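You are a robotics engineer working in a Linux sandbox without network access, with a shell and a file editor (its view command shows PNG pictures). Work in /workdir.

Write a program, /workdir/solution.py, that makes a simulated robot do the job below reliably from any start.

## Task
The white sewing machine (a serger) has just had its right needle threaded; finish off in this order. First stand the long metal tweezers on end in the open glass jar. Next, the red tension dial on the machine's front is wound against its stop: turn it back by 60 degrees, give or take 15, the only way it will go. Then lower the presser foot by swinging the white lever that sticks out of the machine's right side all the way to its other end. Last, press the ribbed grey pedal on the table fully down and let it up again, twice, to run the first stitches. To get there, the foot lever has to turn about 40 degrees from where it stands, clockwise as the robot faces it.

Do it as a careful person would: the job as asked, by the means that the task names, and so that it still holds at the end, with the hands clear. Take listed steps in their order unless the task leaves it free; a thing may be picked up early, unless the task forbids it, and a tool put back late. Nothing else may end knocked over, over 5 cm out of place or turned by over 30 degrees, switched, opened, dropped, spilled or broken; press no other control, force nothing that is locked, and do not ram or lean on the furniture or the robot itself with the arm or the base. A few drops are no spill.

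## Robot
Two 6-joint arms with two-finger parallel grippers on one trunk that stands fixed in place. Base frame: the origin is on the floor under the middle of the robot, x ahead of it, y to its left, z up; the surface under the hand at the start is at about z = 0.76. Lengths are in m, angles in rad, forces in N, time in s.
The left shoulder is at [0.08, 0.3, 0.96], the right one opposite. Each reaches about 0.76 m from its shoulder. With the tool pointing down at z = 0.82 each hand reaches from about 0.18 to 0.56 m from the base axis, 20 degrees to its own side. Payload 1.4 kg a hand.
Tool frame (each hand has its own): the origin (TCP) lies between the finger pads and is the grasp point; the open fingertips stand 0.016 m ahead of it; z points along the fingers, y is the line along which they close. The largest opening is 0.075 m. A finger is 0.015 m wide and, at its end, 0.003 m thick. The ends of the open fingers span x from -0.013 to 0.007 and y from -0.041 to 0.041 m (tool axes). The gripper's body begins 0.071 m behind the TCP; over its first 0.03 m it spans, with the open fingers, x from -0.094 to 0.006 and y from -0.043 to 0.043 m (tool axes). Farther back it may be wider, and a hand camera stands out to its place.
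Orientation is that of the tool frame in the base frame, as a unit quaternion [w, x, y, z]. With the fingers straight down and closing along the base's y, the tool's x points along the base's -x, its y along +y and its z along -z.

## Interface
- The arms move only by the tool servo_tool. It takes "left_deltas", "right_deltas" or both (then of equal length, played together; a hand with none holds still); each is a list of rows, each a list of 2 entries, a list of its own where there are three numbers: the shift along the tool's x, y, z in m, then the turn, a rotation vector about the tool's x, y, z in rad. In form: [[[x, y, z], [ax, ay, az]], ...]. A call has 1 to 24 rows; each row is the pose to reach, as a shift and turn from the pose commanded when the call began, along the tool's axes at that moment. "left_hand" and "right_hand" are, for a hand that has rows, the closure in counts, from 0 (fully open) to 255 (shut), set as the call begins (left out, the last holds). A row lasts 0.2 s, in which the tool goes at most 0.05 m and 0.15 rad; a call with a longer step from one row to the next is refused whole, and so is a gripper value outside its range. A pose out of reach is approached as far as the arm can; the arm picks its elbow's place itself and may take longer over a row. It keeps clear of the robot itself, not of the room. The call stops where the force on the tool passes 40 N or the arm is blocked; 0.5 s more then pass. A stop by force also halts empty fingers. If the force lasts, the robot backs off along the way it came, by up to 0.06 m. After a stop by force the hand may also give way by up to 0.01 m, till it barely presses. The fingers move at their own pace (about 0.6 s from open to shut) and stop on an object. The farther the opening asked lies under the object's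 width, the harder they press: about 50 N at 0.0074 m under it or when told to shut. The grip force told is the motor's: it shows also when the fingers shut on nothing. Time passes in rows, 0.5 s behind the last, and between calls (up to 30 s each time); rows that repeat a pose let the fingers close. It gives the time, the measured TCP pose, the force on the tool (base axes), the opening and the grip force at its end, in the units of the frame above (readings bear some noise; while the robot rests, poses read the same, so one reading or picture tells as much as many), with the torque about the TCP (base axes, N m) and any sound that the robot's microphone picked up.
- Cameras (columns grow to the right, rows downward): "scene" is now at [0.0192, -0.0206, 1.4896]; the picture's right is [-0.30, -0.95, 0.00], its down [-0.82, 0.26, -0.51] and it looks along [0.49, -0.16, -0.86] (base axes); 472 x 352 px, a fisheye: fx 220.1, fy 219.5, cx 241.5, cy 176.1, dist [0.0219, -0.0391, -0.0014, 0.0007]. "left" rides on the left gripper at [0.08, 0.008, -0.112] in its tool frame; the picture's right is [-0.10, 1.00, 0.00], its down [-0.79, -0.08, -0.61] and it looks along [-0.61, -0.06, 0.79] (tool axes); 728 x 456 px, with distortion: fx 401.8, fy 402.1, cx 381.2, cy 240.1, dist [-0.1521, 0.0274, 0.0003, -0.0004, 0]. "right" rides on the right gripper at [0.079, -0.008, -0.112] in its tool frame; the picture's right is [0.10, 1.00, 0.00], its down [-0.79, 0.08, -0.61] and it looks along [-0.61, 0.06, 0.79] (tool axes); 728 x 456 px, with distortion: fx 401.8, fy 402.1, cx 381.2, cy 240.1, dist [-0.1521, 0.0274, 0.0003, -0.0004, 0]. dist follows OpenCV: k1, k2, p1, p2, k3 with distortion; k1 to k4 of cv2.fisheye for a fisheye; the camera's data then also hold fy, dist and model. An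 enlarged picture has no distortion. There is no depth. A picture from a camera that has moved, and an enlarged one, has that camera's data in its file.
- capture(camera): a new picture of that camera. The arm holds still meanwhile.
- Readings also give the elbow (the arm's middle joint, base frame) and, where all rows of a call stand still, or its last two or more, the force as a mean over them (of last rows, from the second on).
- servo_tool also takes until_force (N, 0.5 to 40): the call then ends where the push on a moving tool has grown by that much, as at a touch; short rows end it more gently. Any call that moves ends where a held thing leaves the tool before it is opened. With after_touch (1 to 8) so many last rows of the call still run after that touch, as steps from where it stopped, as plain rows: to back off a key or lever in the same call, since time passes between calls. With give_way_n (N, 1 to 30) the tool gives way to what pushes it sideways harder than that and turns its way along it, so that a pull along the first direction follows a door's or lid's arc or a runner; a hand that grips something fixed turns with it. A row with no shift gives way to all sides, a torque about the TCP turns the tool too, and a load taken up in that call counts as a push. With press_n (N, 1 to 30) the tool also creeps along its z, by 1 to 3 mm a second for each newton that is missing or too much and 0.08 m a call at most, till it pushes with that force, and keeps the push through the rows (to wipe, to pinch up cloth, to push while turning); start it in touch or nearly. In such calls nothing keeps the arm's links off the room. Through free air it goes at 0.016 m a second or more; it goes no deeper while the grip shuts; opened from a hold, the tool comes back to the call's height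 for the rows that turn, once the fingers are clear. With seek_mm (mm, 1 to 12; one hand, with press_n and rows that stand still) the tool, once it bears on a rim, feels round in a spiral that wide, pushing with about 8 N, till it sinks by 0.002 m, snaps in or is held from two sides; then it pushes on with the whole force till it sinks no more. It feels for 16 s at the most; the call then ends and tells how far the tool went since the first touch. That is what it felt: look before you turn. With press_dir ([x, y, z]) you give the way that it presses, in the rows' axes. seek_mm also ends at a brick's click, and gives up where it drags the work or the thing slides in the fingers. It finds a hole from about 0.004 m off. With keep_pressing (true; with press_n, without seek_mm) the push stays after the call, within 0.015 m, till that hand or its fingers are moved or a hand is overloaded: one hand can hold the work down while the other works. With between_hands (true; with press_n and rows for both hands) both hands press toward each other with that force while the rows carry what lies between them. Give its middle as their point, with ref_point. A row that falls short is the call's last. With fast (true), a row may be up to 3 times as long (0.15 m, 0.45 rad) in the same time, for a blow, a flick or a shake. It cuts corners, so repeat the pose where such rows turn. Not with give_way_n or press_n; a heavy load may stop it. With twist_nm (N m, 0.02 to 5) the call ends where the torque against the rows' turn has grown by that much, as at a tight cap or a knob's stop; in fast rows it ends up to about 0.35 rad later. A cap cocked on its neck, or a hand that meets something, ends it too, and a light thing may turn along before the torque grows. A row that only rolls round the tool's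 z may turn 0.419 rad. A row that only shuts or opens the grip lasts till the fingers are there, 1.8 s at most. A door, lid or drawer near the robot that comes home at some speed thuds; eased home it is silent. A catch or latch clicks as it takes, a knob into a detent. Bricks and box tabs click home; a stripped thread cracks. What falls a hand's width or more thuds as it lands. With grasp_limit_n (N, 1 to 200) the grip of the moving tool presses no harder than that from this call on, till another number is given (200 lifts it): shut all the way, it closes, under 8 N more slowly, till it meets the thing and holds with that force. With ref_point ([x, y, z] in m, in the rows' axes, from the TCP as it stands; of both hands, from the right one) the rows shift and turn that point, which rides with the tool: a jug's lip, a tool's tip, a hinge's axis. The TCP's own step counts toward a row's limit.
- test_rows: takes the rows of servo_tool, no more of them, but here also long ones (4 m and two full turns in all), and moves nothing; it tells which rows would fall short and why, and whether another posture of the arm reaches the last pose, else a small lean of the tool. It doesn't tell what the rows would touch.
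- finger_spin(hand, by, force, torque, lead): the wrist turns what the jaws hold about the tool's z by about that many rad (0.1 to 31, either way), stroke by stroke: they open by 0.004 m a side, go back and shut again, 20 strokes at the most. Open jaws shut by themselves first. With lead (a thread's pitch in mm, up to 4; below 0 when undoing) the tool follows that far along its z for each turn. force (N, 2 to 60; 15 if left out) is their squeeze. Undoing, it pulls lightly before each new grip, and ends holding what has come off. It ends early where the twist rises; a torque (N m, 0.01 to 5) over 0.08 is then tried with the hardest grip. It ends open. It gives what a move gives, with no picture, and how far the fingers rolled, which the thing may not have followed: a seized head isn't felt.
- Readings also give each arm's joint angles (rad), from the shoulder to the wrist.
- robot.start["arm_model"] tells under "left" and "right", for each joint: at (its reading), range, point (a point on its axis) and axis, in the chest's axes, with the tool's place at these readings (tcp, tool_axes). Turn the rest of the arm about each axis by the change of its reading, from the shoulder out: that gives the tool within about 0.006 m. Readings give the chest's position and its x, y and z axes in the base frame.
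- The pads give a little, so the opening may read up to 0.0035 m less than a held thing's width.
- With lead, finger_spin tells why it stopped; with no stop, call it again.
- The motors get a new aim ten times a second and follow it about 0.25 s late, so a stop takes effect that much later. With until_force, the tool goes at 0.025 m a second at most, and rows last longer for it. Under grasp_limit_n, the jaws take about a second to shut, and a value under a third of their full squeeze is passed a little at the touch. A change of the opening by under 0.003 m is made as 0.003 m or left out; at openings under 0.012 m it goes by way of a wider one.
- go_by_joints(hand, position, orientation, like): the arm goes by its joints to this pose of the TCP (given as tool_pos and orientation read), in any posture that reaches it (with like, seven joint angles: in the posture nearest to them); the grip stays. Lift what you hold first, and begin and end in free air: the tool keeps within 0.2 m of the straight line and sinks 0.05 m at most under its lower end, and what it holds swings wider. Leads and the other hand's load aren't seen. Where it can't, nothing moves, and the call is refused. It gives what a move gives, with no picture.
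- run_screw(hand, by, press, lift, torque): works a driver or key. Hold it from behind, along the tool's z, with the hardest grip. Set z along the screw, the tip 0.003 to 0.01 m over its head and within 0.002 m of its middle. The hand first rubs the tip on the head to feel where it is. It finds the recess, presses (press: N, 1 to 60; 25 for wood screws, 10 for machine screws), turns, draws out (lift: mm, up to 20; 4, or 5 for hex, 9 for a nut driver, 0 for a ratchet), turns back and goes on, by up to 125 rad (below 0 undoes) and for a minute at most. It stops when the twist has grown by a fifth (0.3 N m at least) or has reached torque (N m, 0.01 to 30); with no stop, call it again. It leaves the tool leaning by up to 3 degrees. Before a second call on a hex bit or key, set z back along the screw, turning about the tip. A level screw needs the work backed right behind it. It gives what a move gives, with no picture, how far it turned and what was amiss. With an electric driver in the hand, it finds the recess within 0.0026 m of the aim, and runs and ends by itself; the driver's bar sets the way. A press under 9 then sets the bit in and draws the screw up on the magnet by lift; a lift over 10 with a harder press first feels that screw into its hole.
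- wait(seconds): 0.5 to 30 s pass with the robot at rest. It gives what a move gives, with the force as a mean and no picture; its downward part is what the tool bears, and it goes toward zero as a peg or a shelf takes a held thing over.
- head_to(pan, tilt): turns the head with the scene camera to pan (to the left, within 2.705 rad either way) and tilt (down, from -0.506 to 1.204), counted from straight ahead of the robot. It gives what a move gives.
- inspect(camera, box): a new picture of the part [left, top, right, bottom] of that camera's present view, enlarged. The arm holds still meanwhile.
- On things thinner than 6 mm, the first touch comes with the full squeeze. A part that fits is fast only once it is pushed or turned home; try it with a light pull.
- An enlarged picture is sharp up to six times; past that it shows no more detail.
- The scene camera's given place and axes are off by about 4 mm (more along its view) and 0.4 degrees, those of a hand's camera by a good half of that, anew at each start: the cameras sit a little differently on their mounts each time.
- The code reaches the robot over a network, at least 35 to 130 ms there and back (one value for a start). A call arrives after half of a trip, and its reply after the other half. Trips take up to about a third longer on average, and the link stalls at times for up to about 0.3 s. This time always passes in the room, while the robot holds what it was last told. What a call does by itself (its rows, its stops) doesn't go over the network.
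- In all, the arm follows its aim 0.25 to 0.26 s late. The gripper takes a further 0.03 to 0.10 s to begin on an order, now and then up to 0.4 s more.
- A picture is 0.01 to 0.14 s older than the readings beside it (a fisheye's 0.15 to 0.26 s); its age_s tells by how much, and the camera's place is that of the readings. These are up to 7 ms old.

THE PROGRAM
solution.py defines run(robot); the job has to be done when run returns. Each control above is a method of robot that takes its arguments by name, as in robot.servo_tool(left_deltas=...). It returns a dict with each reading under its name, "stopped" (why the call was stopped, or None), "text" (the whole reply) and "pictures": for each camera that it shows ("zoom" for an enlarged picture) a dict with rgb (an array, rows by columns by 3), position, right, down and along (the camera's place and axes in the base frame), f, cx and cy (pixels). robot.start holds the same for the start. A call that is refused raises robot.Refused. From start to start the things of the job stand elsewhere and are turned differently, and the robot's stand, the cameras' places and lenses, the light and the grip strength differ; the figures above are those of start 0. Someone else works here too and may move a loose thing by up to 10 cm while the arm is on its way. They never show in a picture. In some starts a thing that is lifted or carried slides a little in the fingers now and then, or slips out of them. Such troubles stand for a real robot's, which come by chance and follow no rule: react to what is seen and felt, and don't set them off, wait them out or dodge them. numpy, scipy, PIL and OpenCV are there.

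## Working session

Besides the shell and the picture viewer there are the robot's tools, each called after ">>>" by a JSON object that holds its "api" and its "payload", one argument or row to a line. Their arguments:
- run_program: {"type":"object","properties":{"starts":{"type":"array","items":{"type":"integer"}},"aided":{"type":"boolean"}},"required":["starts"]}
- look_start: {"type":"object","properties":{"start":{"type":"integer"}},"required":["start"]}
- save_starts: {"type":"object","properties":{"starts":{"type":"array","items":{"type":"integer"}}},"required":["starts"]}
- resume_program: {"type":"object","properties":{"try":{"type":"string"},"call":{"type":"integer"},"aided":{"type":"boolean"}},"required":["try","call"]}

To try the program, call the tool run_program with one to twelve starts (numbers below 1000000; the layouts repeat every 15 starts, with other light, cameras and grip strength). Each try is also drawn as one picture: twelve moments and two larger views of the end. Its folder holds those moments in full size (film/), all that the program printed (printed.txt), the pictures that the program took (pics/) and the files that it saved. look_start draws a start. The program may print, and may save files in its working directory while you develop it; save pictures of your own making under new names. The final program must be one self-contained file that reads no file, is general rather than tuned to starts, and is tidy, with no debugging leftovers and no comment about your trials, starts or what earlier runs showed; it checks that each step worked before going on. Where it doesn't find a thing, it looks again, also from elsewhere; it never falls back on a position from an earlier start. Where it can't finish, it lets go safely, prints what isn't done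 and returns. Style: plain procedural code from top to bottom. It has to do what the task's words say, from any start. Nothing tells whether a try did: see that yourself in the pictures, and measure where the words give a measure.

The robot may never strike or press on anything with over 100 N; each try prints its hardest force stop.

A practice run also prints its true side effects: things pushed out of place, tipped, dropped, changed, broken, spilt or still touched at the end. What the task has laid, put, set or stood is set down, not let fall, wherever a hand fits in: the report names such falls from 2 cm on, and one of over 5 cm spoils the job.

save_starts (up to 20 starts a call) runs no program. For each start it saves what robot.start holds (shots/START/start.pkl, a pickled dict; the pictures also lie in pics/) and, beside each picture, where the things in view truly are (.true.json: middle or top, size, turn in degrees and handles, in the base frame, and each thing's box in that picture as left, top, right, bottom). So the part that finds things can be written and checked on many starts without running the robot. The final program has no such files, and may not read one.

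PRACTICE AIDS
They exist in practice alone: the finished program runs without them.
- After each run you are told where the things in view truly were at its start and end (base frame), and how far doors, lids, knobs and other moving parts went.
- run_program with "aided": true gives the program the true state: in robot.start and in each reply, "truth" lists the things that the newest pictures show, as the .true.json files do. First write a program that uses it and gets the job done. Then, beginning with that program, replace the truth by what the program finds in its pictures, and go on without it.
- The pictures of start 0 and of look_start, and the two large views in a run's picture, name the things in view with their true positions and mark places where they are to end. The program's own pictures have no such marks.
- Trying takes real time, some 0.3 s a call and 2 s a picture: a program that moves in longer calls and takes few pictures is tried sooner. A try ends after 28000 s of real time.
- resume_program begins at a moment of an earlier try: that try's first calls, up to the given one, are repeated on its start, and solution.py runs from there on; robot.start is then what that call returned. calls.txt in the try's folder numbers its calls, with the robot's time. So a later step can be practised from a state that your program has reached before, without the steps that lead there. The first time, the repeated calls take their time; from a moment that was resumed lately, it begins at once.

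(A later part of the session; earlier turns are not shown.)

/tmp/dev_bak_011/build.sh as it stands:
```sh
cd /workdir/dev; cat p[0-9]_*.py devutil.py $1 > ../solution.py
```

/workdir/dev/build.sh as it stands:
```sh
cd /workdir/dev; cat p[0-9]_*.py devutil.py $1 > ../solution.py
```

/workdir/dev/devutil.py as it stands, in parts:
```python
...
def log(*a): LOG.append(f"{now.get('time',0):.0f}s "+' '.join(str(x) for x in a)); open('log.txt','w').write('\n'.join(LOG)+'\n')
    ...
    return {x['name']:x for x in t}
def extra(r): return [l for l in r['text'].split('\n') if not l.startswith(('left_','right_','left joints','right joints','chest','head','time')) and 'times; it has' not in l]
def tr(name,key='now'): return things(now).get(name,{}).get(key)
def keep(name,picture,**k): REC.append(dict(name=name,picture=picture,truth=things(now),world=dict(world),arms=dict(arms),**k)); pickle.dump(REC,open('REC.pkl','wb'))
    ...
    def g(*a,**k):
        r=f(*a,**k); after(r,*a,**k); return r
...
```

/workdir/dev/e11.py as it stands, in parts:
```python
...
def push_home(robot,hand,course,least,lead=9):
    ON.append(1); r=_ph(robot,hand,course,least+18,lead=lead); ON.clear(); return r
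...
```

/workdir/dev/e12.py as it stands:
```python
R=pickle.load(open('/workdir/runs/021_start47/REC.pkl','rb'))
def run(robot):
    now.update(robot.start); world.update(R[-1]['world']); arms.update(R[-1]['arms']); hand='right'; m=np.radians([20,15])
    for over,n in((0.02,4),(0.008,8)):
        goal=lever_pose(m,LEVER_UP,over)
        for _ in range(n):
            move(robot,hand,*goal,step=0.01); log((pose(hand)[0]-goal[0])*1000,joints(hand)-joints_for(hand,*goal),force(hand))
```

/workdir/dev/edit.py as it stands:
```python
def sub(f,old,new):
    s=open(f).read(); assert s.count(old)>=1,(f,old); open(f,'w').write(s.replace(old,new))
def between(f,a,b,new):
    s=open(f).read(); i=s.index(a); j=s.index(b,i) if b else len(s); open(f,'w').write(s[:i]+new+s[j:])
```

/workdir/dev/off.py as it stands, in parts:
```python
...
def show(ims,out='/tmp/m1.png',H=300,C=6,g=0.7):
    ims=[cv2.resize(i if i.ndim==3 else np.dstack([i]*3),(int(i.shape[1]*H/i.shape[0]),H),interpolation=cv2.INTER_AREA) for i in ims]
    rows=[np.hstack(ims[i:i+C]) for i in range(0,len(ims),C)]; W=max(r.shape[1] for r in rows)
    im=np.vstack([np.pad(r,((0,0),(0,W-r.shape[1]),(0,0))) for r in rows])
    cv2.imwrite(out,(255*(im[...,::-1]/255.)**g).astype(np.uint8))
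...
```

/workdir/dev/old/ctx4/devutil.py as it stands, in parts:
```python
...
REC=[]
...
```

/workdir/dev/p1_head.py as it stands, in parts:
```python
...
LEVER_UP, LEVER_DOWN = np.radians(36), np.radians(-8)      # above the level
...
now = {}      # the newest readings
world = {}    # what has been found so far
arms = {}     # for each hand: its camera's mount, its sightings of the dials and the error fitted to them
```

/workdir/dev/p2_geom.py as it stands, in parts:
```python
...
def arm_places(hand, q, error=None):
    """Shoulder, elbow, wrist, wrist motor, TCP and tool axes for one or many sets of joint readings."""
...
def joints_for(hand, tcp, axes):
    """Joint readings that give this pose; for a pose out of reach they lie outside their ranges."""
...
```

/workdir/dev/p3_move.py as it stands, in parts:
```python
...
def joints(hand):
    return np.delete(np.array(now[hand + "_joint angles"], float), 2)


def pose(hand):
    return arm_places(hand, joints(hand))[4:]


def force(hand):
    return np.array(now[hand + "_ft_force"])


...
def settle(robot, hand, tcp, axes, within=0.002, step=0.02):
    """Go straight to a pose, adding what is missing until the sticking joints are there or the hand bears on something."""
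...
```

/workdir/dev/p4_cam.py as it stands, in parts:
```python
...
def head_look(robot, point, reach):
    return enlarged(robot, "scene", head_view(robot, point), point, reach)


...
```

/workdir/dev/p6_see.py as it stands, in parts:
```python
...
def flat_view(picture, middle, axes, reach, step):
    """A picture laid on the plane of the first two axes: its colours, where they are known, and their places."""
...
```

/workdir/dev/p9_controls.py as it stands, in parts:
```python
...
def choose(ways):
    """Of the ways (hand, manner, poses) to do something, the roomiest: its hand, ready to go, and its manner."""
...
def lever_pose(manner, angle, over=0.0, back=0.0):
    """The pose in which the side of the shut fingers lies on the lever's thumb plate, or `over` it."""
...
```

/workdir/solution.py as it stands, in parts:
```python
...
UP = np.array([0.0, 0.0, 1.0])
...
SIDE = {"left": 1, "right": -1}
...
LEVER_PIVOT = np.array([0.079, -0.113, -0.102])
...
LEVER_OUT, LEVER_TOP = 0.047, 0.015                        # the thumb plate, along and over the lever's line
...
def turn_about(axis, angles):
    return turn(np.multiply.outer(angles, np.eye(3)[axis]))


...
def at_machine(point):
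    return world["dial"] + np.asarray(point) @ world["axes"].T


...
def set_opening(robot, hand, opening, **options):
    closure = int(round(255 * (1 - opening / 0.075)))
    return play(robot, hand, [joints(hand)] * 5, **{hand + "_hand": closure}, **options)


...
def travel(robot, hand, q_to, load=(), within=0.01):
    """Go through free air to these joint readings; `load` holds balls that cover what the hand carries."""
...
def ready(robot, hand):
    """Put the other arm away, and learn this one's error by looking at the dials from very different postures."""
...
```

```bash
cd /workdir && python3 - <<'EOF'
import pickle,numpy as np
R=pickle.load(open('/workdir/runs/021_start47/REC.pkl','rb')); w=R[-1]['world']; a=R[-1]['arms']
open('dev/e12.py','w').write(f'''
def run(robot):
    now.update(robot.start); world.update(dial=np.array({w['dial'].tolist()}),axes=np.array({w['axes'].tolist()})); arms['right']=dict(error=np.array({a['right']['error'].tolist()})); hand='right'; m=np.radians([20,15])
    _play=play
    def play2(robot,hand,way,**o):
        r=_play(robot,hand,way,**o); g=lever_pose(m,LEVER_UP,0.0); log('asked',(arms_tcp(way[-1])-arms_tcp(way[0]))*1000,'at',(pose(hand)[0]-g[0])*1000,joints(hand),force(hand),tr('foot lever')); return r
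    arms_tcp=lambda q: arm_places(hand,q)[4]
    globals()['play']=play2
    for over in (0.02,0.008):
        log('goal',(lever_pose(m,LEVER_UP,over)[0]-lever_pose(m,LEVER_UP,0)[0])*1000,joints_for(hand,*lever_pose(m,LEVER_UP,over)))
        settle(robot, hand, *lever_pose(m, LEVER_UP, over), within=0.003, step=0.01)
    angles = np.arange(LEVER_UP + 0.16, LEVER_DOWN - 0.26, -0.02)
    try: push_home(robot, hand, [lever_pose(m, angle) for angle in angles], np.sum(angles > LEVER_DOWN + 0.3))
    except RuntimeError as e: log(e)
''')
EOF
sh dev/build.sh e12.py
```

```text
(no output)
```

>>> {"api": "resume_program", "payload": {
  "try": "021_start47",
  "call": 64
}}

```text
start 47: the program ran to its end; ended at 97 s after 18 calls; force stops 0; side effects: foot lever is still touched; picture: runs/022_start47/film.png
truly, at the start (base frame, m): button jar middle [0.256, -0.054, 0.809], turned -169.0 degrees; foot lever middle [0.762, -0.258, 0.951], turned to 36.0 degrees (shut -8.0, open 36.0); pedal middle [0.542, -0.35, 0.797], turned to -0.0 degrees (shut 0.0, open 12.0); woven swatch middle [0.54, 0.269, 0.761], its own corners [[0.474, 0.309, 0.761], [0.48, 0.224, 0.761], [0.605, 0.23, 0.761], [0.599, 0.314, 0.761]], 100% lying open; foot control middle [0.542, -0.35, 0.769], turned -90.0 degrees; woven swatch middle [0.545, 0.384, 0.761], its own corners [[0.486, 0.433, 0.761], [0.479, 0.349, 0.761], [0.603, 0.335, 0.761], [0.61, 0.419, 0.761]], 100% lying open; front cover middle [0.617, -0.18, 0.786], turned to 90.0 degrees (shut 0.0, open 90.0); jersey swatch middle [0.54, 0.494, 0.76], its own corners [[0.475, 0.535, 0.76], [0.479, 0.45, 0.76], [0.604, 0.454, 0.76], [0.6, 0.538, 0.76]], 100% lying open; serger plug middle [0.535, -0.535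, 0.801], turned -90.0 degrees; lint brush middle [0.671, 0.369, 0.765], turned -85.0 degrees; pin dish middle [0.695, 0.222, 0.771], turned -90.0 degrees; fabric offcut middle [0.545, 0.572, 0.761], its own corners [[0.497, 0.582, 0.761], [0.501, 0.558, 0.761], [0.593, 0.563, 0.761], [0.588, 0.588, 0.761]], 100% lying open; looper air button middle [0.714, -0.185, 0.86], slid to -0.0 (shut 0.0, open 0.002); threading lever middle [0.696, -0.15, 0.823], turned to -0.0 degrees (shut 0.0, open 80.0); needle pack middle [0.735, 0.3, 0.763], turned -96.0 degrees; needle pack middle [0.739, 0.355, 0.763], turned -89.0 degrees
truly, at the end (base frame, m): button jar middle [0.256, -0.054, 0.809], turned -169.0 degrees; foot lever middle [0.762, -0.271, 0.928], turned to -8.0 degrees (shut -8.0, open 36.0); pedal middle [0.542, -0.35, 0.797], turned to -0.0 degrees (shut 0.0, open 12.0); stitch width dial middle [0.794, -0.239, 0.959], turned to 0.0 degrees (shut -60.0, open 60.0); stitch length dial middle [0.766, -0.237, 0.89], turned to 0.0 degrees (shut -60.0, open 60.0); handwheel middle [0.832, -0.245, 0.875], turned to 0.0 degrees (shut 0.0, open 360.0); looper air button middle [0.714, -0.185, 0.86], slid to -0.0 (shut 0.0, open 0.002); differential feed dial middle [0.766, -0.239, 0.815], turned to 0.0 degrees (shut -60.0, open 60.0); foot control cord middle [0.767, -0.338, 0.788]; power switch middle [0.834, -0.235, 0.801], turned to 13.0 degrees (shut -13.0, open 13.0); serger middle [0.796, -0.152, 1.005], turned -90.0 degrees; threading lever middle [0.696, -0.15, 0.823], turned to -0.0 degrees (shut 0.0, open 80.0); serger cord middle [0.744, -0.41, 0.792]; thread cone middle [0.934, -0.27, 0.849], turned -10.0 degrees; feed thread middle [0.923, -0.27, 1.066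]; thread cone middle [0.939, -0.334, 0.849], turned 30.0 degrees
truly, parts that move: foot lever turns from -8 (shut) to 36 (open) degrees: 36 at the start, -8 to 36 on the way, -8 at the end; pedal turns from 0 (shut) to 12 (open) degrees: -0 at the start, -0 to -0 on the way, -0 at the end; front cover turns from 0 (shut) to 90 (open) degrees: 90 at the start, 90 to 90 on the way, 90 at the end; looper air button slides from 0 (shut) to 2 (open) mm: -0 at the start, -0 to -0 on the way, -0 at the end; threading lever turns from 0 (shut) to 80 (open) degrees: -0 at the start, -0 to -0 on the way, -0 at the end; feed dog slides from -3 (shut) to 3 (open) mm: 0 at the start, 0 to 0 on the way, 0 at the end; presser foot slides from -1 (shut) to 5 (open) mm: 5 at the start, -1.1 to 5 on the way, -1.1 at the end; stitch width dial turns from -60 (shut) to 60 (open) degrees: 0 at the start, 0 to 0 on the way, 0 at the end
```

```bash
cd /workdir && cut -c1-200 runs/022_start47/log.txt
```

```text
76s goal [-0.0354 11.7557 16.1803] [-0.0772  1.0993  0.7563  0.0651  1.1444  0.8656]
78s asked [ 61.9703  25.2335 -20.2567] at [ 0.1441  8.8766 23.2636] [-0.082  1.089  0.761  0.054  1.14   0.862] [-4.4  0.4  0.2] None
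79s asked [-0.1795  2.8791 -7.0833] at [ 0.0282 11.0826 13.3119] [-0.079  1.105  0.754  0.066  1.141  0.869] [ 4.6 -2.4  0.4] None
79s goal [-0.0142  4.7023  6.4721] [-0.0895  1.1079  0.7777  0.0365  1.1327  0.8619]
80s asked [-0.0423 -6.3803 -6.8397] at [-0.0524  9.0597 12.1142] [-0.082  1.101  0.771  0.047  1.14   0.867] [ 0.8 -0.4  1.7] None
81s asked [ 0.0382 -4.3575 -5.6421] at [0.4097 6.3674 3.5592] [-0.087  1.115  0.773  0.038  1.134  0.867] [0.  0.1 1.7] None
82s asked [-0.4238 -1.6651  2.913 ] at [0.3939 6.234  2.5768] [-0.087  1.117  0.77   0.042  1.134  0.862] [-2.6  0.1  0.7] None
82s asked [-0.4081 -1.5317  3.8953] at [0.431  5.7914 3.5626] [-0.089  1.114  0.782  0.021  1.127  0.862] [ 4.8 -0.2 -0.6] None
83s asked [-0.4451 -1.0892  2.9095] at [0.2028 5.7251 3.2487] [-0.089  1.115  0.777  0.03   1.127  0.859] [-6.9  1.5 -1.8] None
84s asked [-0.217  -1.0228  3.2234] at [0.0919 5.2024 3.6894] [-0.089  1.112  0.78   0.031  1.131  0.86 ] [16.3 -0.9 -0.3] None
85s asked [-0.0894 -6.05   -4.1909] at [-0.8747  2.3808  4.21  ] [-0.096  1.11   0.785  0.028  1.119  0.874] [13.4 -0.4  0.2] None
87s asked [ 0.7725 -6.5254 -6.8793] at [-1.0353 -4.7881  3.9303] [-0.11   1.107  0.808  0.002  1.114  0.951] [10.4  0.5  0.7] None
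88s asked [  0.8302  -3.9522 -10.3584] at [-0.8233 -9.9627  1.6222] [-0.124  1.117  0.819 -0.019  1.101  1.082] [-6.5  1.3  2.1] None
89s asked [  0.4674  -2.161  -11.6039] at [  0.4505 -15.1497  -3.5841] [-0.136  1.136  0.822 -0.047  1.087  1.164] [-5.   1.4  2.7] None
90s asked [ -0.8057  -1.1846 -11.8027] at [  2.1977 -19.5067  -8.6354] [-0.145  1.154  0.829 -0.07   1.086  1.306] [ 5.6 -0.8  3.6] None
92s asked [ -2.6647   0.2194 -11.7255] at [  1.8452 -20.4003 -15.8419] [-0.148  1.161  0.866 -0.115  1.086  1.428] [ 7.2 -1.8  2.2] None
93s asked [-2.2292 -1.2031 -9.9063] at [  0.4637 -23.3718 -21.7956] [-0.154  1.164  0.897 -0.14   1.082  1.539] [-0.5  0.4  3.2] None
94s asked [-0.8388  0.0745 -9.7215] at [  1.135  -23.8617 -23.9869] [-0.159  1.185  0.899 -0.176  1.058  1.663] [-0.1 -0.6  5.1] None
95s asked [-1.7523  0.1938 -9.4405] at [  0.8559 -22.908  -23.7218] [-0.157  1.182  0.92  -0.206  1.061  1.702] [ 4.1 -1.   3.6] None
97s asked [ 7.0739 -7.5218 58.2177] at [ -0.3556 -26.0223 -22.9616] [-0.162  1.175  0.937 -0.223  1.059  1.703] [ 7.6 -0.4 -2.1] None
97s pushed 60 32 to 42 [ 7.6 -0.4 -2.1]
```

```bash
cd /workdir; awk '$2>240 && $2<275' runs/020_start47/calls.txt | tr '\n' ';'; printf 'def run(robot):\n    robot.wait(seconds=3)\n' > solution.py
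```

```text
215 240.7 s servo_tool;216 241.7 s servo_tool;217 242.5 s servo_tool;218 243.8 s servo_tool;219 244.9 s servo_tool;220 246.1 s servo_tool;221 247.3 s servo_tool;222 248.5 s servo_tool;223 249.7 s servo_tool;224 251.0 s servo_tool;225 252.2 s servo_tool;226 253.4 s servo_tool;227 255.3 s servo_tool;228 256.4 s servo_tool;229 257.4 s servo_tool;230 258.8 s servo_tool;231 262.6 s servo_tool;232 263.9 s head_to;233 265.0 s wait;234 265.1 s capture;235 265.2 s inspect;236 266.6 s head_to;237 267.7 s wait;238 267.8 s capture;239 267.9 s inspect;240 269.8 s servo_tool;241 273.6 s servo_tool;242 274.7 s wait;243 274.8 s capture;
```

>>> {"api": "resume_program", "payload": {
  "try": "020_start47",
  "call": 227
}}

```text
start 47: the program ran to its end; ended at 259 s after 1 calls; force stops 0; side effects: foot lever is still touched; picture: runs/023_start47/film.png
truly, at the start (base frame, m): button jar middle [0.256, -0.054, 0.809], turned -169.0 degrees; foot lever middle [0.762, -0.258, 0.951], turned to 36.0 degrees (shut -8.0, open 36.0); pedal middle [0.542, -0.35, 0.797], turned to -0.0 degrees (shut 0.0, open 12.0); woven swatch middle [0.54, 0.269, 0.761], its own corners [[0.474, 0.309, 0.761], [0.48, 0.224, 0.761], [0.605, 0.23, 0.761], [0.599, 0.314, 0.761]], 100% lying open; foot control middle [0.542, -0.35, 0.769], turned -90.0 degrees; woven swatch middle [0.545, 0.384, 0.761], its own corners [[0.486, 0.433, 0.761], [0.479, 0.349, 0.761], [0.603, 0.335, 0.761], [0.61, 0.419, 0.761]], 100% lying open; front cover middle [0.617, -0.18, 0.786], turned to 90.0 degrees (shut 0.0, open 90.0); jersey swatch middle [0.54, 0.494, 0.76], its own corners [[0.475, 0.535, 0.76], [0.479, 0.45, 0.76], [0.604, 0.454, 0.76], [0.6, 0.538, 0.76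]], 100% lying open; serger plug middle [0.535, -0.535, 0.801], turned -90.0 degrees; lint brush middle [0.671, 0.369, 0.765], turned -85.0 degrees; pin dish middle [0.695, 0.222, 0.771], turned -90.0 degrees; fabric offcut middle [0.545, 0.572, 0.761], its own corners [[0.497, 0.582, 0.761], [0.501, 0.558, 0.761], [0.593, 0.563, 0.761], [0.588, 0.588, 0.761]], 100% lying open; looper air button middle [0.714, -0.185, 0.86], slid to -0.0 (shut 0.0, open 0.002); threading lever middle [0.696, -0.15, 0.823], turned to -0.0 degrees (shut 0.0, open 80.0); needle pack middle [0.735, 0.3, 0.763], turned -96.0 degrees; needle pack middle [0.739, 0.355, 0.763], turned -89.0 degrees
truly, at the end (base frame, m): button jar middle [0.256, -0.054, 0.809], turned -169.0 degrees; foot lever middle [0.762, -0.271, 0.928], turned to -8.0 degrees (shut -8.0, open 36.0); pedal middle [0.542, -0.35, 0.797], turned to -0.0 degrees (shut 0.0, open 12.0); stitch width dial middle [0.794, -0.239, 0.959], turned to -0.0 degrees (shut -60.0, open 60.0); stitch length dial middle [0.766, -0.237, 0.89], turned to -0.0 degrees (shut -60.0, open 60.0); handwheel middle [0.832, -0.245, 0.875], turned to 0.0 degrees (shut 0.0, open 360.0); looper air button middle [0.714, -0.185, 0.86], slid to -0.0 (shut 0.0, open 0.002); differential feed dial middle [0.766, -0.239, 0.815], turned to -0.0 degrees (shut -60.0, open 60.0); foot control cord middle [0.767, -0.338, 0.788]; power switch middle [0.834, -0.235, 0.801], turned to 13.0 degrees (shut -13.0, open 13.0); serger middle [0.796, -0.152, 1.005], turned -90.0 degrees; threading lever middle [0.696, -0.15, 0.823], turned to -0.0 degrees (shut 0.0, open 80.0); serger cord middle [0.744, -0.41, 0.792]; thread cone middle [0.934, -0.27, 0.849], turned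 -10.0 degrees; feed thread middle [0.923, -0.27, 1.066]; thread cone middle [0.939, -0.334, 0.849], turned 30.0 degrees
truly, parts that move: foot lever turns from -8 (shut) to 36 (open) degrees: 36 at the start, -8 to 36 on the way, -8 at the end; pedal turns from 0 (shut) to 12 (open) degrees: -0 at the start, -0 to -0 on the way, -0 at the end; front cover turns from 0 (shut) to 90 (open) degrees: 90 at the start, 90 to 90 on the way, 90 at the end; looper air button slides from 0 (shut) to 2 (open) mm: -0 at the start, -0 to -0 on the way, -0 at the end; threading lever turns from 0 (shut) to 80 (open) degrees: -0 at the start, -0 to -0 on the way, -0 at the end; feed dog slides from -3 (shut) to 3 (open) mm: 0 at the start, 0 to 0 on the way, 0 at the end; presser foot slides from -1 (shut) to 5 (open) mm: 5 at the start, -1.1 to 5 on the way, -1.1 at the end; stitch width dial turns from -60 (shut) to 60 (open) degrees: -0 at the start, -0 to -0 on the way, -0 at the end
```

>>> {"api": "resume_program", "payload": {
  "try": "020_start47",
  "call": 283
}}

```text
start 47: the program ran to its end; ended at 333 s after 1 calls; force stops 0; side effects: none; picture: runs/024_start47/film.png
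truly, at the start (base frame, m): button jar middle [0.256, -0.054, 0.809], turned -169.0 degrees; foot lever middle [0.762, -0.258, 0.951], turned to 36.0 degrees (shut -8.0, open 36.0); pedal middle [0.542, -0.35, 0.797], turned to -0.0 degrees (shut 0.0, open 12.0); woven swatch middle [0.54, 0.269, 0.761], its own corners [[0.474, 0.309, 0.761], [0.48, 0.224, 0.761], [0.605, 0.23, 0.761], [0.599, 0.314, 0.761]], 100% lying open; foot control middle [0.542, -0.35, 0.769], turned -90.0 degrees; woven swatch middle [0.545, 0.384, 0.761], its own corners [[0.486, 0.433, 0.761], [0.479, 0.349, 0.761], [0.603, 0.335, 0.761], [0.61, 0.419, 0.761]], 100% lying open; front cover middle [0.617, -0.18, 0.786], turned to 90.0 degrees (shut 0.0, open 90.0); jersey swatch middle [0.54, 0.494, 0.76], its own corners [[0.475, 0.535, 0.76], [0.479, 0.45, 0.76], [0.604, 0.454, 0.76], [0.6, 0.538, 0.76]], 100% lying open; serger plug middle [0.535, -0.535, 0.801], turned -90.0 degrees; lint brush middle [0.671, 0.369, 0.765], turned -85.0 degrees; pin dish middle [0.695, 0.222, 0.771], turned -90.0 degrees; fabric offcut middle [0.545, 0.572, 0.761], its own corners [[0.497, 0.582, 0.761], [0.501, 0.558, 0.761], [0.593, 0.563, 0.761], [0.588, 0.588, 0.761]], 100% lying open; looper air button middle [0.714, -0.185, 0.86], slid to -0.0 (shut 0.0, open 0.002); threading lever middle [0.696, -0.15, 0.823], turned to -0.0 degrees (shut 0.0, open 80.0); needle pack middle [0.735, 0.3, 0.763], turned -96.0 degrees; needle pack middle [0.739, 0.355, 0.763], turned -89.0 degrees
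truly, at the end (base frame, m): button jar middle [0.256, -0.054, 0.809], turned -169.0 degrees; foot lever middle [0.762, -0.271, 0.928], turned to -8.0 degrees (shut -8.0, open 36.0); pedal middle [0.542, -0.35, 0.797], turned to -0.0 degrees (shut 0.0, open 12.0)
truly, parts that move: foot lever turns from -8 (shut) to 36 (open) degrees: 36 at the start, -8 to 36 on the way, -8 at the end; pedal turns from 0 (shut) to 12 (open) degrees: -0 at the start, -0 to 12 on the way, -0 at the end; front cover turns from 0 (shut) to 90 (open) degrees: 90 at the start, 90 to 90 on the way, 90 at the end; looper air button slides from 0 (shut) to 2 (open) mm: -0 at the start, -0 to -0 on the way, -0 at the end; threading lever turns from 0 (shut) to 80 (open) degrees: -0 at the start, -0 to -0 on the way, -0 at the end; stitch width dial turns from -60 (shut) to 60 (open) degrees: -0 at the start, -0 to -0 on the way, -0 at the end; stitch length dial turns from -60 (shut) to 60 (open) degrees: -0 at the start, -0 to -0 on the way, -0 at the end; handwheel turns from 0 (shut) to 360 (open) degrees: -0 at the start, -0 to -0 on the way, 0 at the end
```

```bash
cd /workdir && cat > dev/e13.py <<'EOF'
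def run(robot):
    now.update(robot.start)
    keep('foot',head_look(robot,np.array([0.724,-0.036,0.886]),0.05))
EOF
sh dev/build.sh e13.py
```

```text
(no output)
```

>>> {"api": "resume_program", "payload": {
  "try": "020_start47",
  "call": 283
}}

```text
start 47: the program ran to its end; ended at 332 s after 4 calls; force stops 0; side effects: none; picture: runs/025_start47/film.png
truly, at the start (base frame, m): button jar middle [0.256, -0.054, 0.809], turned -169.0 degrees; foot lever middle [0.762, -0.258, 0.951], turned to 36.0 degrees (shut -8.0, open 36.0); pedal middle [0.542, -0.35, 0.797], turned to -0.0 degrees (shut 0.0, open 12.0); woven swatch middle [0.54, 0.269, 0.761], its own corners [[0.474, 0.309, 0.761], [0.48, 0.224, 0.761], [0.605, 0.23, 0.761], [0.599, 0.314, 0.761]], 100% lying open; foot control middle [0.542, -0.35, 0.769], turned -90.0 degrees; woven swatch middle [0.545, 0.384, 0.761], its own corners [[0.486, 0.433, 0.761], [0.479, 0.349, 0.761], [0.603, 0.335, 0.761], [0.61, 0.419, 0.761]], 100% lying open; front cover middle [0.617, -0.18, 0.786], turned to 90.0 degrees (shut 0.0, open 90.0); jersey swatch middle [0.54, 0.494, 0.76], its own corners [[0.475, 0.535, 0.76], [0.479, 0.45, 0.76], [0.604, 0.454, 0.76], [0.6, 0.538, 0.76]], 100% lying open; serger plug middle [0.535, -0.535, 0.801], turned -90.0 degrees; lint brush middle [0.671, 0.369, 0.765], turned -85.0 degrees; pin dish middle [0.695, 0.222, 0.771], turned -90.0 degrees; fabric offcut middle [0.545, 0.572, 0.761], its own corners [[0.497, 0.582, 0.761], [0.501, 0.558, 0.761], [0.593, 0.563, 0.761], [0.588, 0.588, 0.761]], 100% lying open; looper air button middle [0.714, -0.185, 0.86], slid to -0.0 (shut 0.0, open 0.002); threading lever middle [0.696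, -0.15, 0.823], turned to -0.0 degrees (shut 0.0, open 80.0); needle pack middle [0.735, 0.3, 0.763], turned -96.0 degrees; needle pack middle [0.739, 0.355, 0.763], turned -89.0 degrees
truly, at the end (base frame, m): button jar middle [0.256, -0.054, 0.809], turned -169.0 degrees; red tension dial middle [0.691, -0.122, 1.026], turned to -0.9 degrees (shut -60.0, open 60.0); foot lever middle [0.762, -0.271, 0.928], turned to -8.0 degrees (shut -8.0, open 36.0); pedal middle [0.542, -0.35, 0.797], turned to -0.0 degrees (shut 0.0, open 12.0)
truly, parts that move: foot lever turns from -8 (shut) to 36 (open) degrees: 36 at the start, -8 to 36 on the way, -8 at the end; pedal turns from 0 (shut) to 12 (open) degrees: -0 at the start, -0 to -0 on the way, -0 at the end; front cover turns from 0 (shut) to 90 (open) degrees: 90 at the start, 90 to 90 on the way, 90 at the end; looper air button slides from 0 (shut) to 2 (open) mm: -0 at the start, -0 to -0 on the way, -0 at the end; threading lever turns from 0 (shut) to 80 (open) degrees: -0 at the start, -0 to -0 on the way, -0 at the end; red tension dial turns from -60 (shut) to 60 (open) degrees: -0.9 at the start, -0.9 to -0.9 on the way, -0.9 at the end
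```

```bash
cd /workdir && python3 - <<'EOF'
exec(open('/workdir/dev/off.py').read())
A=[e['picture'] for e in pickle.load(open('/workdir/runs/021_start47/REC.pkl','rb')) if e['name']=='before']+[pickle.load(open('/workdir/runs/025_start47/REC.pkl','rb'))[0]['picture']]
B=[e['picture'] for e in pickle.load(open('/workdir/runs/021_start46/REC.pkl','rb')) if e['name'] in('before','later')]
ax=np.array([[0,0],[-1,0],[0,-1.]])
ims=[flat_view(p,np.array([0.724,-0.036,0.886]),ax,0.04,0.0002)[0].astype(np.uint8) for p in A]+[flat_view(p,np.array([0.624,-0.036,0.886]),ax,0.04,0.0002)[0].astype(np.uint8) for p in B]
show(ims,H=400,C=4,g=1)
EOF
```

```text
(no output)
```

View /tmp/m1.png

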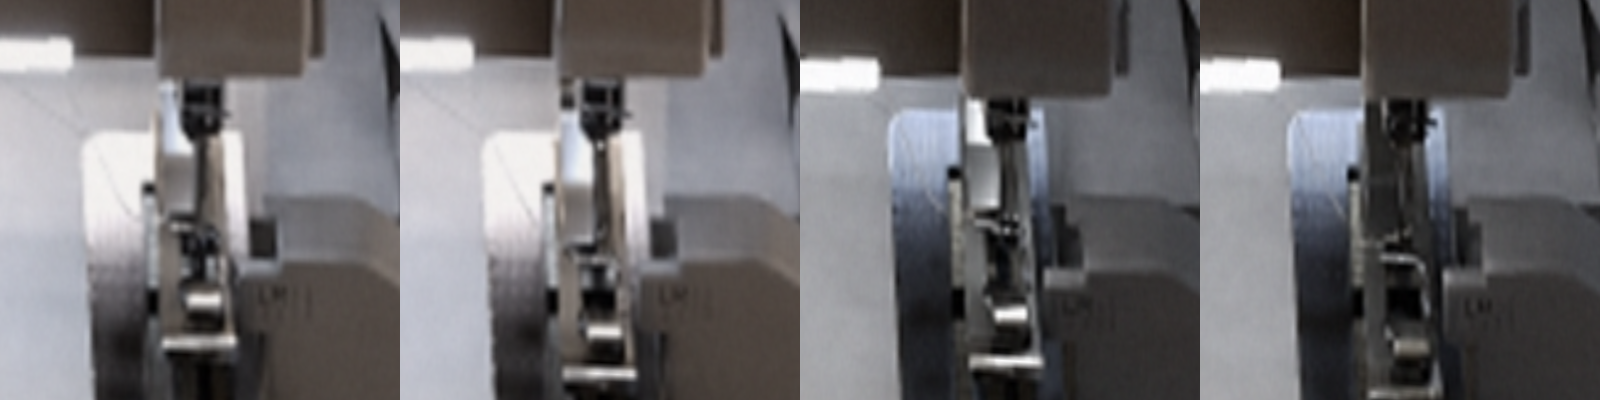

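```bash
cd /workdir; grep -E "reply|pushed|choose|pedal" runs/020_start48/log.txt | tail -14 | cut -c1-250; awk '$2>283' runs/020_start48/calls.txt | sed 's/ s servo_tool//' | tr '\n' ';'; printf 'def run(robot):\n    print(robot.start["text"][-700:])\n' > solution.py
```

```text
314s reply None ['stops so far: 1']
315s reply None ['stops so far: 1']
316s reply None ['heard: click', 'stops so far: 1']
317s reply None ['stops so far: 1']
319s reply None ['stops so far: 1']
320s reply None ['stops so far: 1']
321s reply None ['stops so far: 1']
323s reply None ['stops so far: 1']
323s pushed 67 32 to 41 [ 3.5 -0.1  6.8]
325s reply None ['stops so far: 1']
326s reply None ['stops so far: 1']
326s DONE press_pedal
327s reply None ['stops so far: 1']
331s reply None ['stops so far: 1']
243 283.5;244 284.7;245 285.9;246 287.1;247 288.2;248 289.5;249 290.8;250 292.0;251 293.1;252 294.3;253 295.5;254 296.7;255 297.9;256 299.1;257 300.6;258 302.4;259 303.6;260 304.6;261 305.4;262 306.6;263 307.8;264 309.0;265 310.2;266 311.4;267 312.6;268 313.8;269 315.0;270 316.2;271 317.4;272 318.6;273 319.7;274 320.9;275 323.3;276 325.1;277 326.1;278 327.4;279 330.9;
```

>>> {"api": "resume_program", "payload": {
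  "try": "020_start48",
  "call": 274
}}

```text
start 48: the program ran to its end; ended at 321 s after 0 calls; force stops 0; side effects: pedal is still touched; picture: runs/026_start48/film.png
truly, at the start (base frame, m): tweezers middle [0.22, -0.293, 0.764], turned -153.0 degrees; button jar middle [0.283, 0.026, 0.809], turned 112.0 degrees; foot lever middle [0.712, -0.158, 0.951], turned to 36.0 degrees (shut -8.0, open 36.0); pedal middle [0.492, -0.25, 0.797], turned to -0.0 degrees (shut 0.0, open 12.0); foot control middle [0.492, -0.25, 0.769], turned -90.0 degrees; woven swatch middle [0.49, 0.369, 0.761], its own corners [[0.424, 0.409, 0.761], [0.43, 0.324, 0.761], [0.555, 0.33, 0.761], [0.549, 0.414, 0.761]], 100% lying open; serger plug middle [0.485, -0.435, 0.801], turned -90.0 degrees; tweezer leg middle [0.224, -0.284, 0.764], turned to -0.0 degrees (shut 0.0, open 5.0); woven swatch middle [0.495, 0.484, 0.761], its own corners [[0.436, 0.533, 0.761], [0.429, 0.449, 0.761], [0.553, 0.435, 0.761], [0.56, 0.519, 0.761]], 100% lying open; pin dish middle [0.645, 0.322, 0.771], turned -90.0 degrees; front cover middle [0.567, -0.08, 0.786], turned to 90.0 degrees (shut 0.0, open 90.0); serger cord middle [0.694, -0.31, 0.792]; jersey swatch middle [0.49, 0.594, 0.76], its own corners [[0.425, 0.635, 0.76], [0.429, 0.55, 0.76], [0.554, 0.554, 0.76], [0.55, 0.638, 0.76]], 100% lying open; foot control cord middle [0.717, -0.238, 0.788]; thread cone middle [0.712, -0.429, 0.84], turned -20.0 degrees; looper air button middle [0.664, -0.085, 0.86], slid to -0.0 (shut 0.0, open 0.002)
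truly, at the end (base frame, m): button jar middle [0.283, 0.026, 0.809], turned 112.0 degrees; foot lever middle [0.712, -0.171, 0.928], turned to -8.0 degrees (shut -8.0, open 36.0); pedal middle [0.494, -0.25, 0.783], turned to 12.0 degrees (shut 0.0, open 12.0); foot control middle [0.493, -0.25, 0.769], turned -90.0 degrees; front cover middle [0.567, -0.08, 0.786], turned to 90.0 degrees (shut 0.0, open 90.0); serger cord middle [0.694, -0.31, 0.792]; foot control cord middle [0.717, -0.238, 0.788]; looper air button middle [0.664, -0.085, 0.86], slid to -0.0 (shut 0.0, open 0.002); threading lever middle [0.646, -0.05, 0.823], turned to -0.0 degrees (shut 0.0, open 80.0); stitch length dial middle [0.716, -0.137, 0.89], turned to -0.0 degrees (shut -60.0, open 60.0); cherry board top [0.678, -0.388, 0.782], turned -90.0 degrees; thread cone middle [0.712, -0.429, 0.84], turned -20.0 degrees; looper fine-tuning knob middle [0.699, -0.035, 0.878], turned to 0.0 degrees (shut -90.0, open 50.0); thread cone middle [0.8, -0.388, 0.84], turned -90.0 degrees; serger middle [0.746, -0.052, 1.005], turned -90.0 degrees; feed dog middle [0.67, 0.065, 0.869], slid to 0.0 (shut -0.003, open 0.003)
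truly, parts that move: foot lever turns from -8 (shut) to 36 (open) degrees: 36 at the start, -8 to 36 on the way, -8 at the end; pedal turns from 0 (shut) to 12 (open) degrees: -0 at the start, -0 to 12 on the way, 12 at the end; tweezer leg turns from 0 (shut) to 5 (open) degrees: -0 at the start, -0 to 4.3 on the way, -0 at the end; front cover turns from 0 (shut) to 90 (open) degrees: 90 at the start, 90 to 90 on the way, 90 at the end; looper air button slides from 0 (shut) to 2 (open) mm: -0 at the start, -0 to -0 on the way, -0 at the end; threading lever turns from 0 (shut) to 80 (open) degrees: -0 at the start, -0 to -0 on the way, -0 at the end; looper fine-tuning knob turns from -90 (shut) to 50 (open) degrees: -0 at the start, -0 to -0 on the way, 0 at the end; needle bar slides from 0 (shut) to 25 (open) mm: 0 at the start, 0 to 0 on the way, 0 at the end
0.01]
left_finger_gap: 0.075
left_gripper_force: 0.0
left_joint angles: [-0.005, -0.604, 0.0, 1.3, 0.609, 1.562, 0.002]
left_elbow: [-0.0701, 0.299, 1.177]
right_tool_pos: [0.5324, -0.2484, 0.8018]
right_orientation: [0.101, 0.007, 0.995, 0.003]
right_ft_force: [2.7, 0.6, 21.7]
right_wrist_torque: [-0.06, 0.04, 0.0]
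right_finger_gap: 0.0
right_gripper_force: 40.5
right_joint angles: [0.105, 0.915, 0.0, 1.197, 0.827, 1.588, 0.115]
right_elbow: [0.288, -0.2761, 1.121]
right joints allow a turn about the tool's z of: [1.92, -2.269]
chest position: [-0.0003, 0.0003, 0.96]
chest axes: [[1.0, 0.0, 0.0004], [0.0, 1.0, -0.0002], [-0.0004, 0.0002, 1.0]]
head pan, tilt: [-0.487, 0.911]
stops so far: 1
```

```bash
cd /workdir && for r in runs/01[56]_start*; do echo -n "${r: -2}: "; awk '$2=="pedal" && $3!="at" && $3!="by" {p=1} p && $2=="push"{ n=split($0,a,"]"); split(a[3],f,"["); m=split(f[2],g," "); printf "%s/%.0f ", $3, g[3]} p && $2=="pedal" && $3=="at"{printf "| "}' $r/log.txt; echo; done
```

```text
30: 4/0 12/2 20/4 21/5 25/9 29/10 33/14 37/15 42/17 44/21 44/24 45/28 | 8/2 16/2 21/5 24/8 27/10 31/12 36/14 40/16 43/19 44/21 45/25 47/28 51/30 52/35 | 
31: 6/2 16/2 21/5 23/6 29/8 30/11 33/12 38/13 42/16 44/19 45/22 44/26 | 9/1 16/2 23/4 24/8 27/9 33/11 35/12 40/14 44/18 44/20 44/24 | 
32: 4/1 5/2 12/1 18/4 20/6 22/7 25/8 29/10 32/12 35/15 38/16 40/17 40/20 40/23 | 7/2 15/2 19/3 19/7 23/8 27/9 29/11 34/12 37/15 40/16 39/19 40/21 | 
33: 8/2 17/1 22/3 24/7 27/8 30/9 33/12 37/13 42/15 44/18 45/21 45/22 | 11/1 18/1 23/5 25/8 28/8 29/8 33/10 36/13 39/13 43/16 45/18 45/21 46/24 | 
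36: 7/1 16/1 19/4 22/7 25/8 27/9 29/11 32/12 34/13 38/15 41/18 42/20 41/22 | 4/-0 5/1 14/2 20/2 21/5 22/7 25/9 30/12 33/12 36/14 38/16 42/17 41/20 42/23 | 
38: 9/2 17/2 20/5 23/9 27/10 30/12 33/14 37/15 41/17 42/21 42/26 | 10/1 18/2 21/5 25/8 26/11 30/11 33/14 38/16 41/20 41/21 42/25 | 
40: 2/2 8/1 16/3 16/6 20/7 24/10 28/12 32/14 37/17 39/18 40/23 41/25 43/28 47/30 49/35 | 8/2 16/3 18/6 22/9 25/10 28/11 33/14 37/16 40/19 41/21 42/27 43/30 48/31 49/35 | 
44: 7/0 15/2 21/4 23/8 26/8 30/10 33/11 37/12 41/15 43/17 44/18 45/22 45/26 | 10/1 17/2 22/5 23/6 26/8 29/10 32/10 37/13 39/14 42/15 44/18 44/21 45/23 | 
22: 9/2 19/2 22/5 25/8 28/9 33/12 37/14 41/16 45/19 45/23 47/26 49/29 53/32 | 10/1 21/0 21/6 26/7 29/11 34/13 38/14 43/18 44/21 45/26 47/29 49/33 | 
25: 7/1 16/2 18/5 22/7 24/8 28/10 33/13 36/14 40/16 42/19 42/21 42/26 | 11/1 17/4 19/6 23/8 25/10 29/10 33/14 37/15 40/17 42/20 42/24 43/27 | 
26: 10/2 17/1 22/6 25/6 27/9 29/10 34/12 37/13 39/14 44/16 45/19 46/22 47/24 48/26 48/28 | 5/1 14/2 21/2 24/7 25/8 28/10 32/11 35/13 38/13 43/16 46/18 46/21 46/24 | 
27: 3/1 7/2 15/1 20/3 21/7 25/9 30/10 33/12 36/15 40/17 41/20 41/24 | 8/2 16/2 20/5 23/7 26/10 28/12 32/14 35/15 39/17 41/20 42/22 42/26 | 
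29: 2/3 11/1 19/3 19/6 23/8 26/10 29/11 33/10 35/14 40/15 42/17 42/21 43/22 | 12/1 18/4 23/7 23/7 26/7 29/10 33/12 36/12 40/15 42/17 42/21 43/23 | 
34: 8/2 15/3 18/8 23/10 29/12 33/15 39/18 39/23 42/28 44/34 | 9/1 16/4 19/7 24/11 29/13 35/15 38/18 39/24 43/29 44/36 | 
35: 9/1 20/2 20/4 23/7 29/8 31/10 35/11 38/15 42/15 45/18 46/20 46/25 | 8/1 17/2 21/5 25/7 28/8 31/9 34/11 37/13 40/14 45/17 45/19 46/22 | 
39: 10/2 19/2 21/5 25/7 27/9 31/13 35/13 40/17 43/17 44/21 45/24 45/28 | 9/2 18/2 20/5 23/8 27/10 31/12 35/14 39/16 43/19 43/21 44/26 | 
```

```bash
cd /workdir/dev && python3 - <<'EOF'
from edit import *
between('p9_controls.py','def lever_pose','def pedal_pose','''def lever_pose(manner, angle, over=0.0, back=0.0):
    """The pose in which the side of the shut fingers lies on the lever's thumb plate, or `over` it."""
    yaw, pitch = manner
    lever = turn_about(0, -angle)
    axes = world["axes"] @ turn_about(2, yaw) @ turn_about(1, pitch) @ lever @ [[0, 0, 1], [1, 0, 0], [0, 1, 0]]
    place = at_machine(LEVER_PIVOT + lever @ [-0.006, -LEVER_OUT + 0.003, LEVER_TOP + 0.005])
    return place + over * UP - back * axes[:, 2], axes


def lower_foot(robot):
    """Come down on the lever's thumb plate and press it along its arc to the stop."""
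    overs = np.arange(0.026, 0, -0.001)
    arc = np.arange(LEVER_UP, LEVER_DOWN - 0.26, -0.02)
    manners = np.radians([[20, 15], [35, 15], [10, 15], [20, 30], [10, 30]])
    hand, manner = choose([(hand, manner, [lever_pose(manner, LEVER_UP, overs[0], back) for back in (0.07, 0.0)]
                            + [lever_pose(manner, LEVER_DOWN)]) for manner in manners for hand in SIDE])
    ready(robot, hand)
    travel(robot, hand, joints_for(hand, *lever_pose(manner, LEVER_UP, overs[0], 0.07)), within=0.004)
    set_opening(robot, hand, 0.0)
    course = [lever_pose(manner, LEVER_UP, over) for over in overs] + [lever_pose(manner, angle) for angle in arc]
    least = len(overs) + np.sum(arc > LEVER_DOWN + 0.3)
    settle(robot, hand, *course[0], within=0.004, step=0.01)
    reached = push_home(robot, hand, course, least)
    settle(robot, hand, *lever_pose(manner, LEVER_DOWN, 0.03), within=0.008)
    settle(robot, hand, *lever_pose(manner, LEVER_DOWN, 0.03, 0.07), within=0.01)
    if not least <= reached < len(course) - 3:
        raise RuntimeError("the fingers didn't come to rest on the lever at its lower end")


''')
EOF
cat >> devutil.py <<'EOF'
_push_home=push_home
def push_home(robot,hand,course,least,**k):
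    places=np.array([t for t,_ in course]); seen=[]; f=play
    def spy(*a,**o):
        r=f(*a,**o); g=np.linalg.norm(places-pose(hand)[0],axis=1); seen.append(f"{np.argmin(g)}/{g.min()*1000:.0f}/{force(hand)[2]:.0f}"); return r
    globals()['play']=spy
    try: return _push_home(robot,hand,course,least,**k)
    finally: globals()['play']=f; log('course',' '.join(seen))
EOF
sed -i "s/ and 'times; it has' not in l\]/ and 'times; it has' not in l and 'stops so far' not in l]/" devutil.py
cat > e14.py <<'EOF'
# emulate moved things by falsifying beliefs once each
COUNT={}
_find=find
def find(robot,name,see):
    r=_find(robot,name,see); COUNT[name]=COUNT.get(name,0)+1
    if (name,COUNT[name]) in (('tweezers',1),('pedal',2)):
        d=np.array([0.03,0.06,0]); world['last '+name]=world['last '+name]+d; log('FAKE',name); return (r[0]+d,*r[1:])
    return r
_aim=aim_at_jar
def aim_at_jar(robot,hand,held):
    if 'aim' not in COUNT:
        COUNT['aim']=1; d=np.array([0.03,-0.06,0]); log('FAKE jar')
        for k in ('jar','last jar'): world[k]=world[k]+d
    return _aim(robot,hand,held)
EOF
cd .. && sh dev/build.sh e14.py && python3 -m py_compile solution.py && echo ok
```

```text
ok
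```

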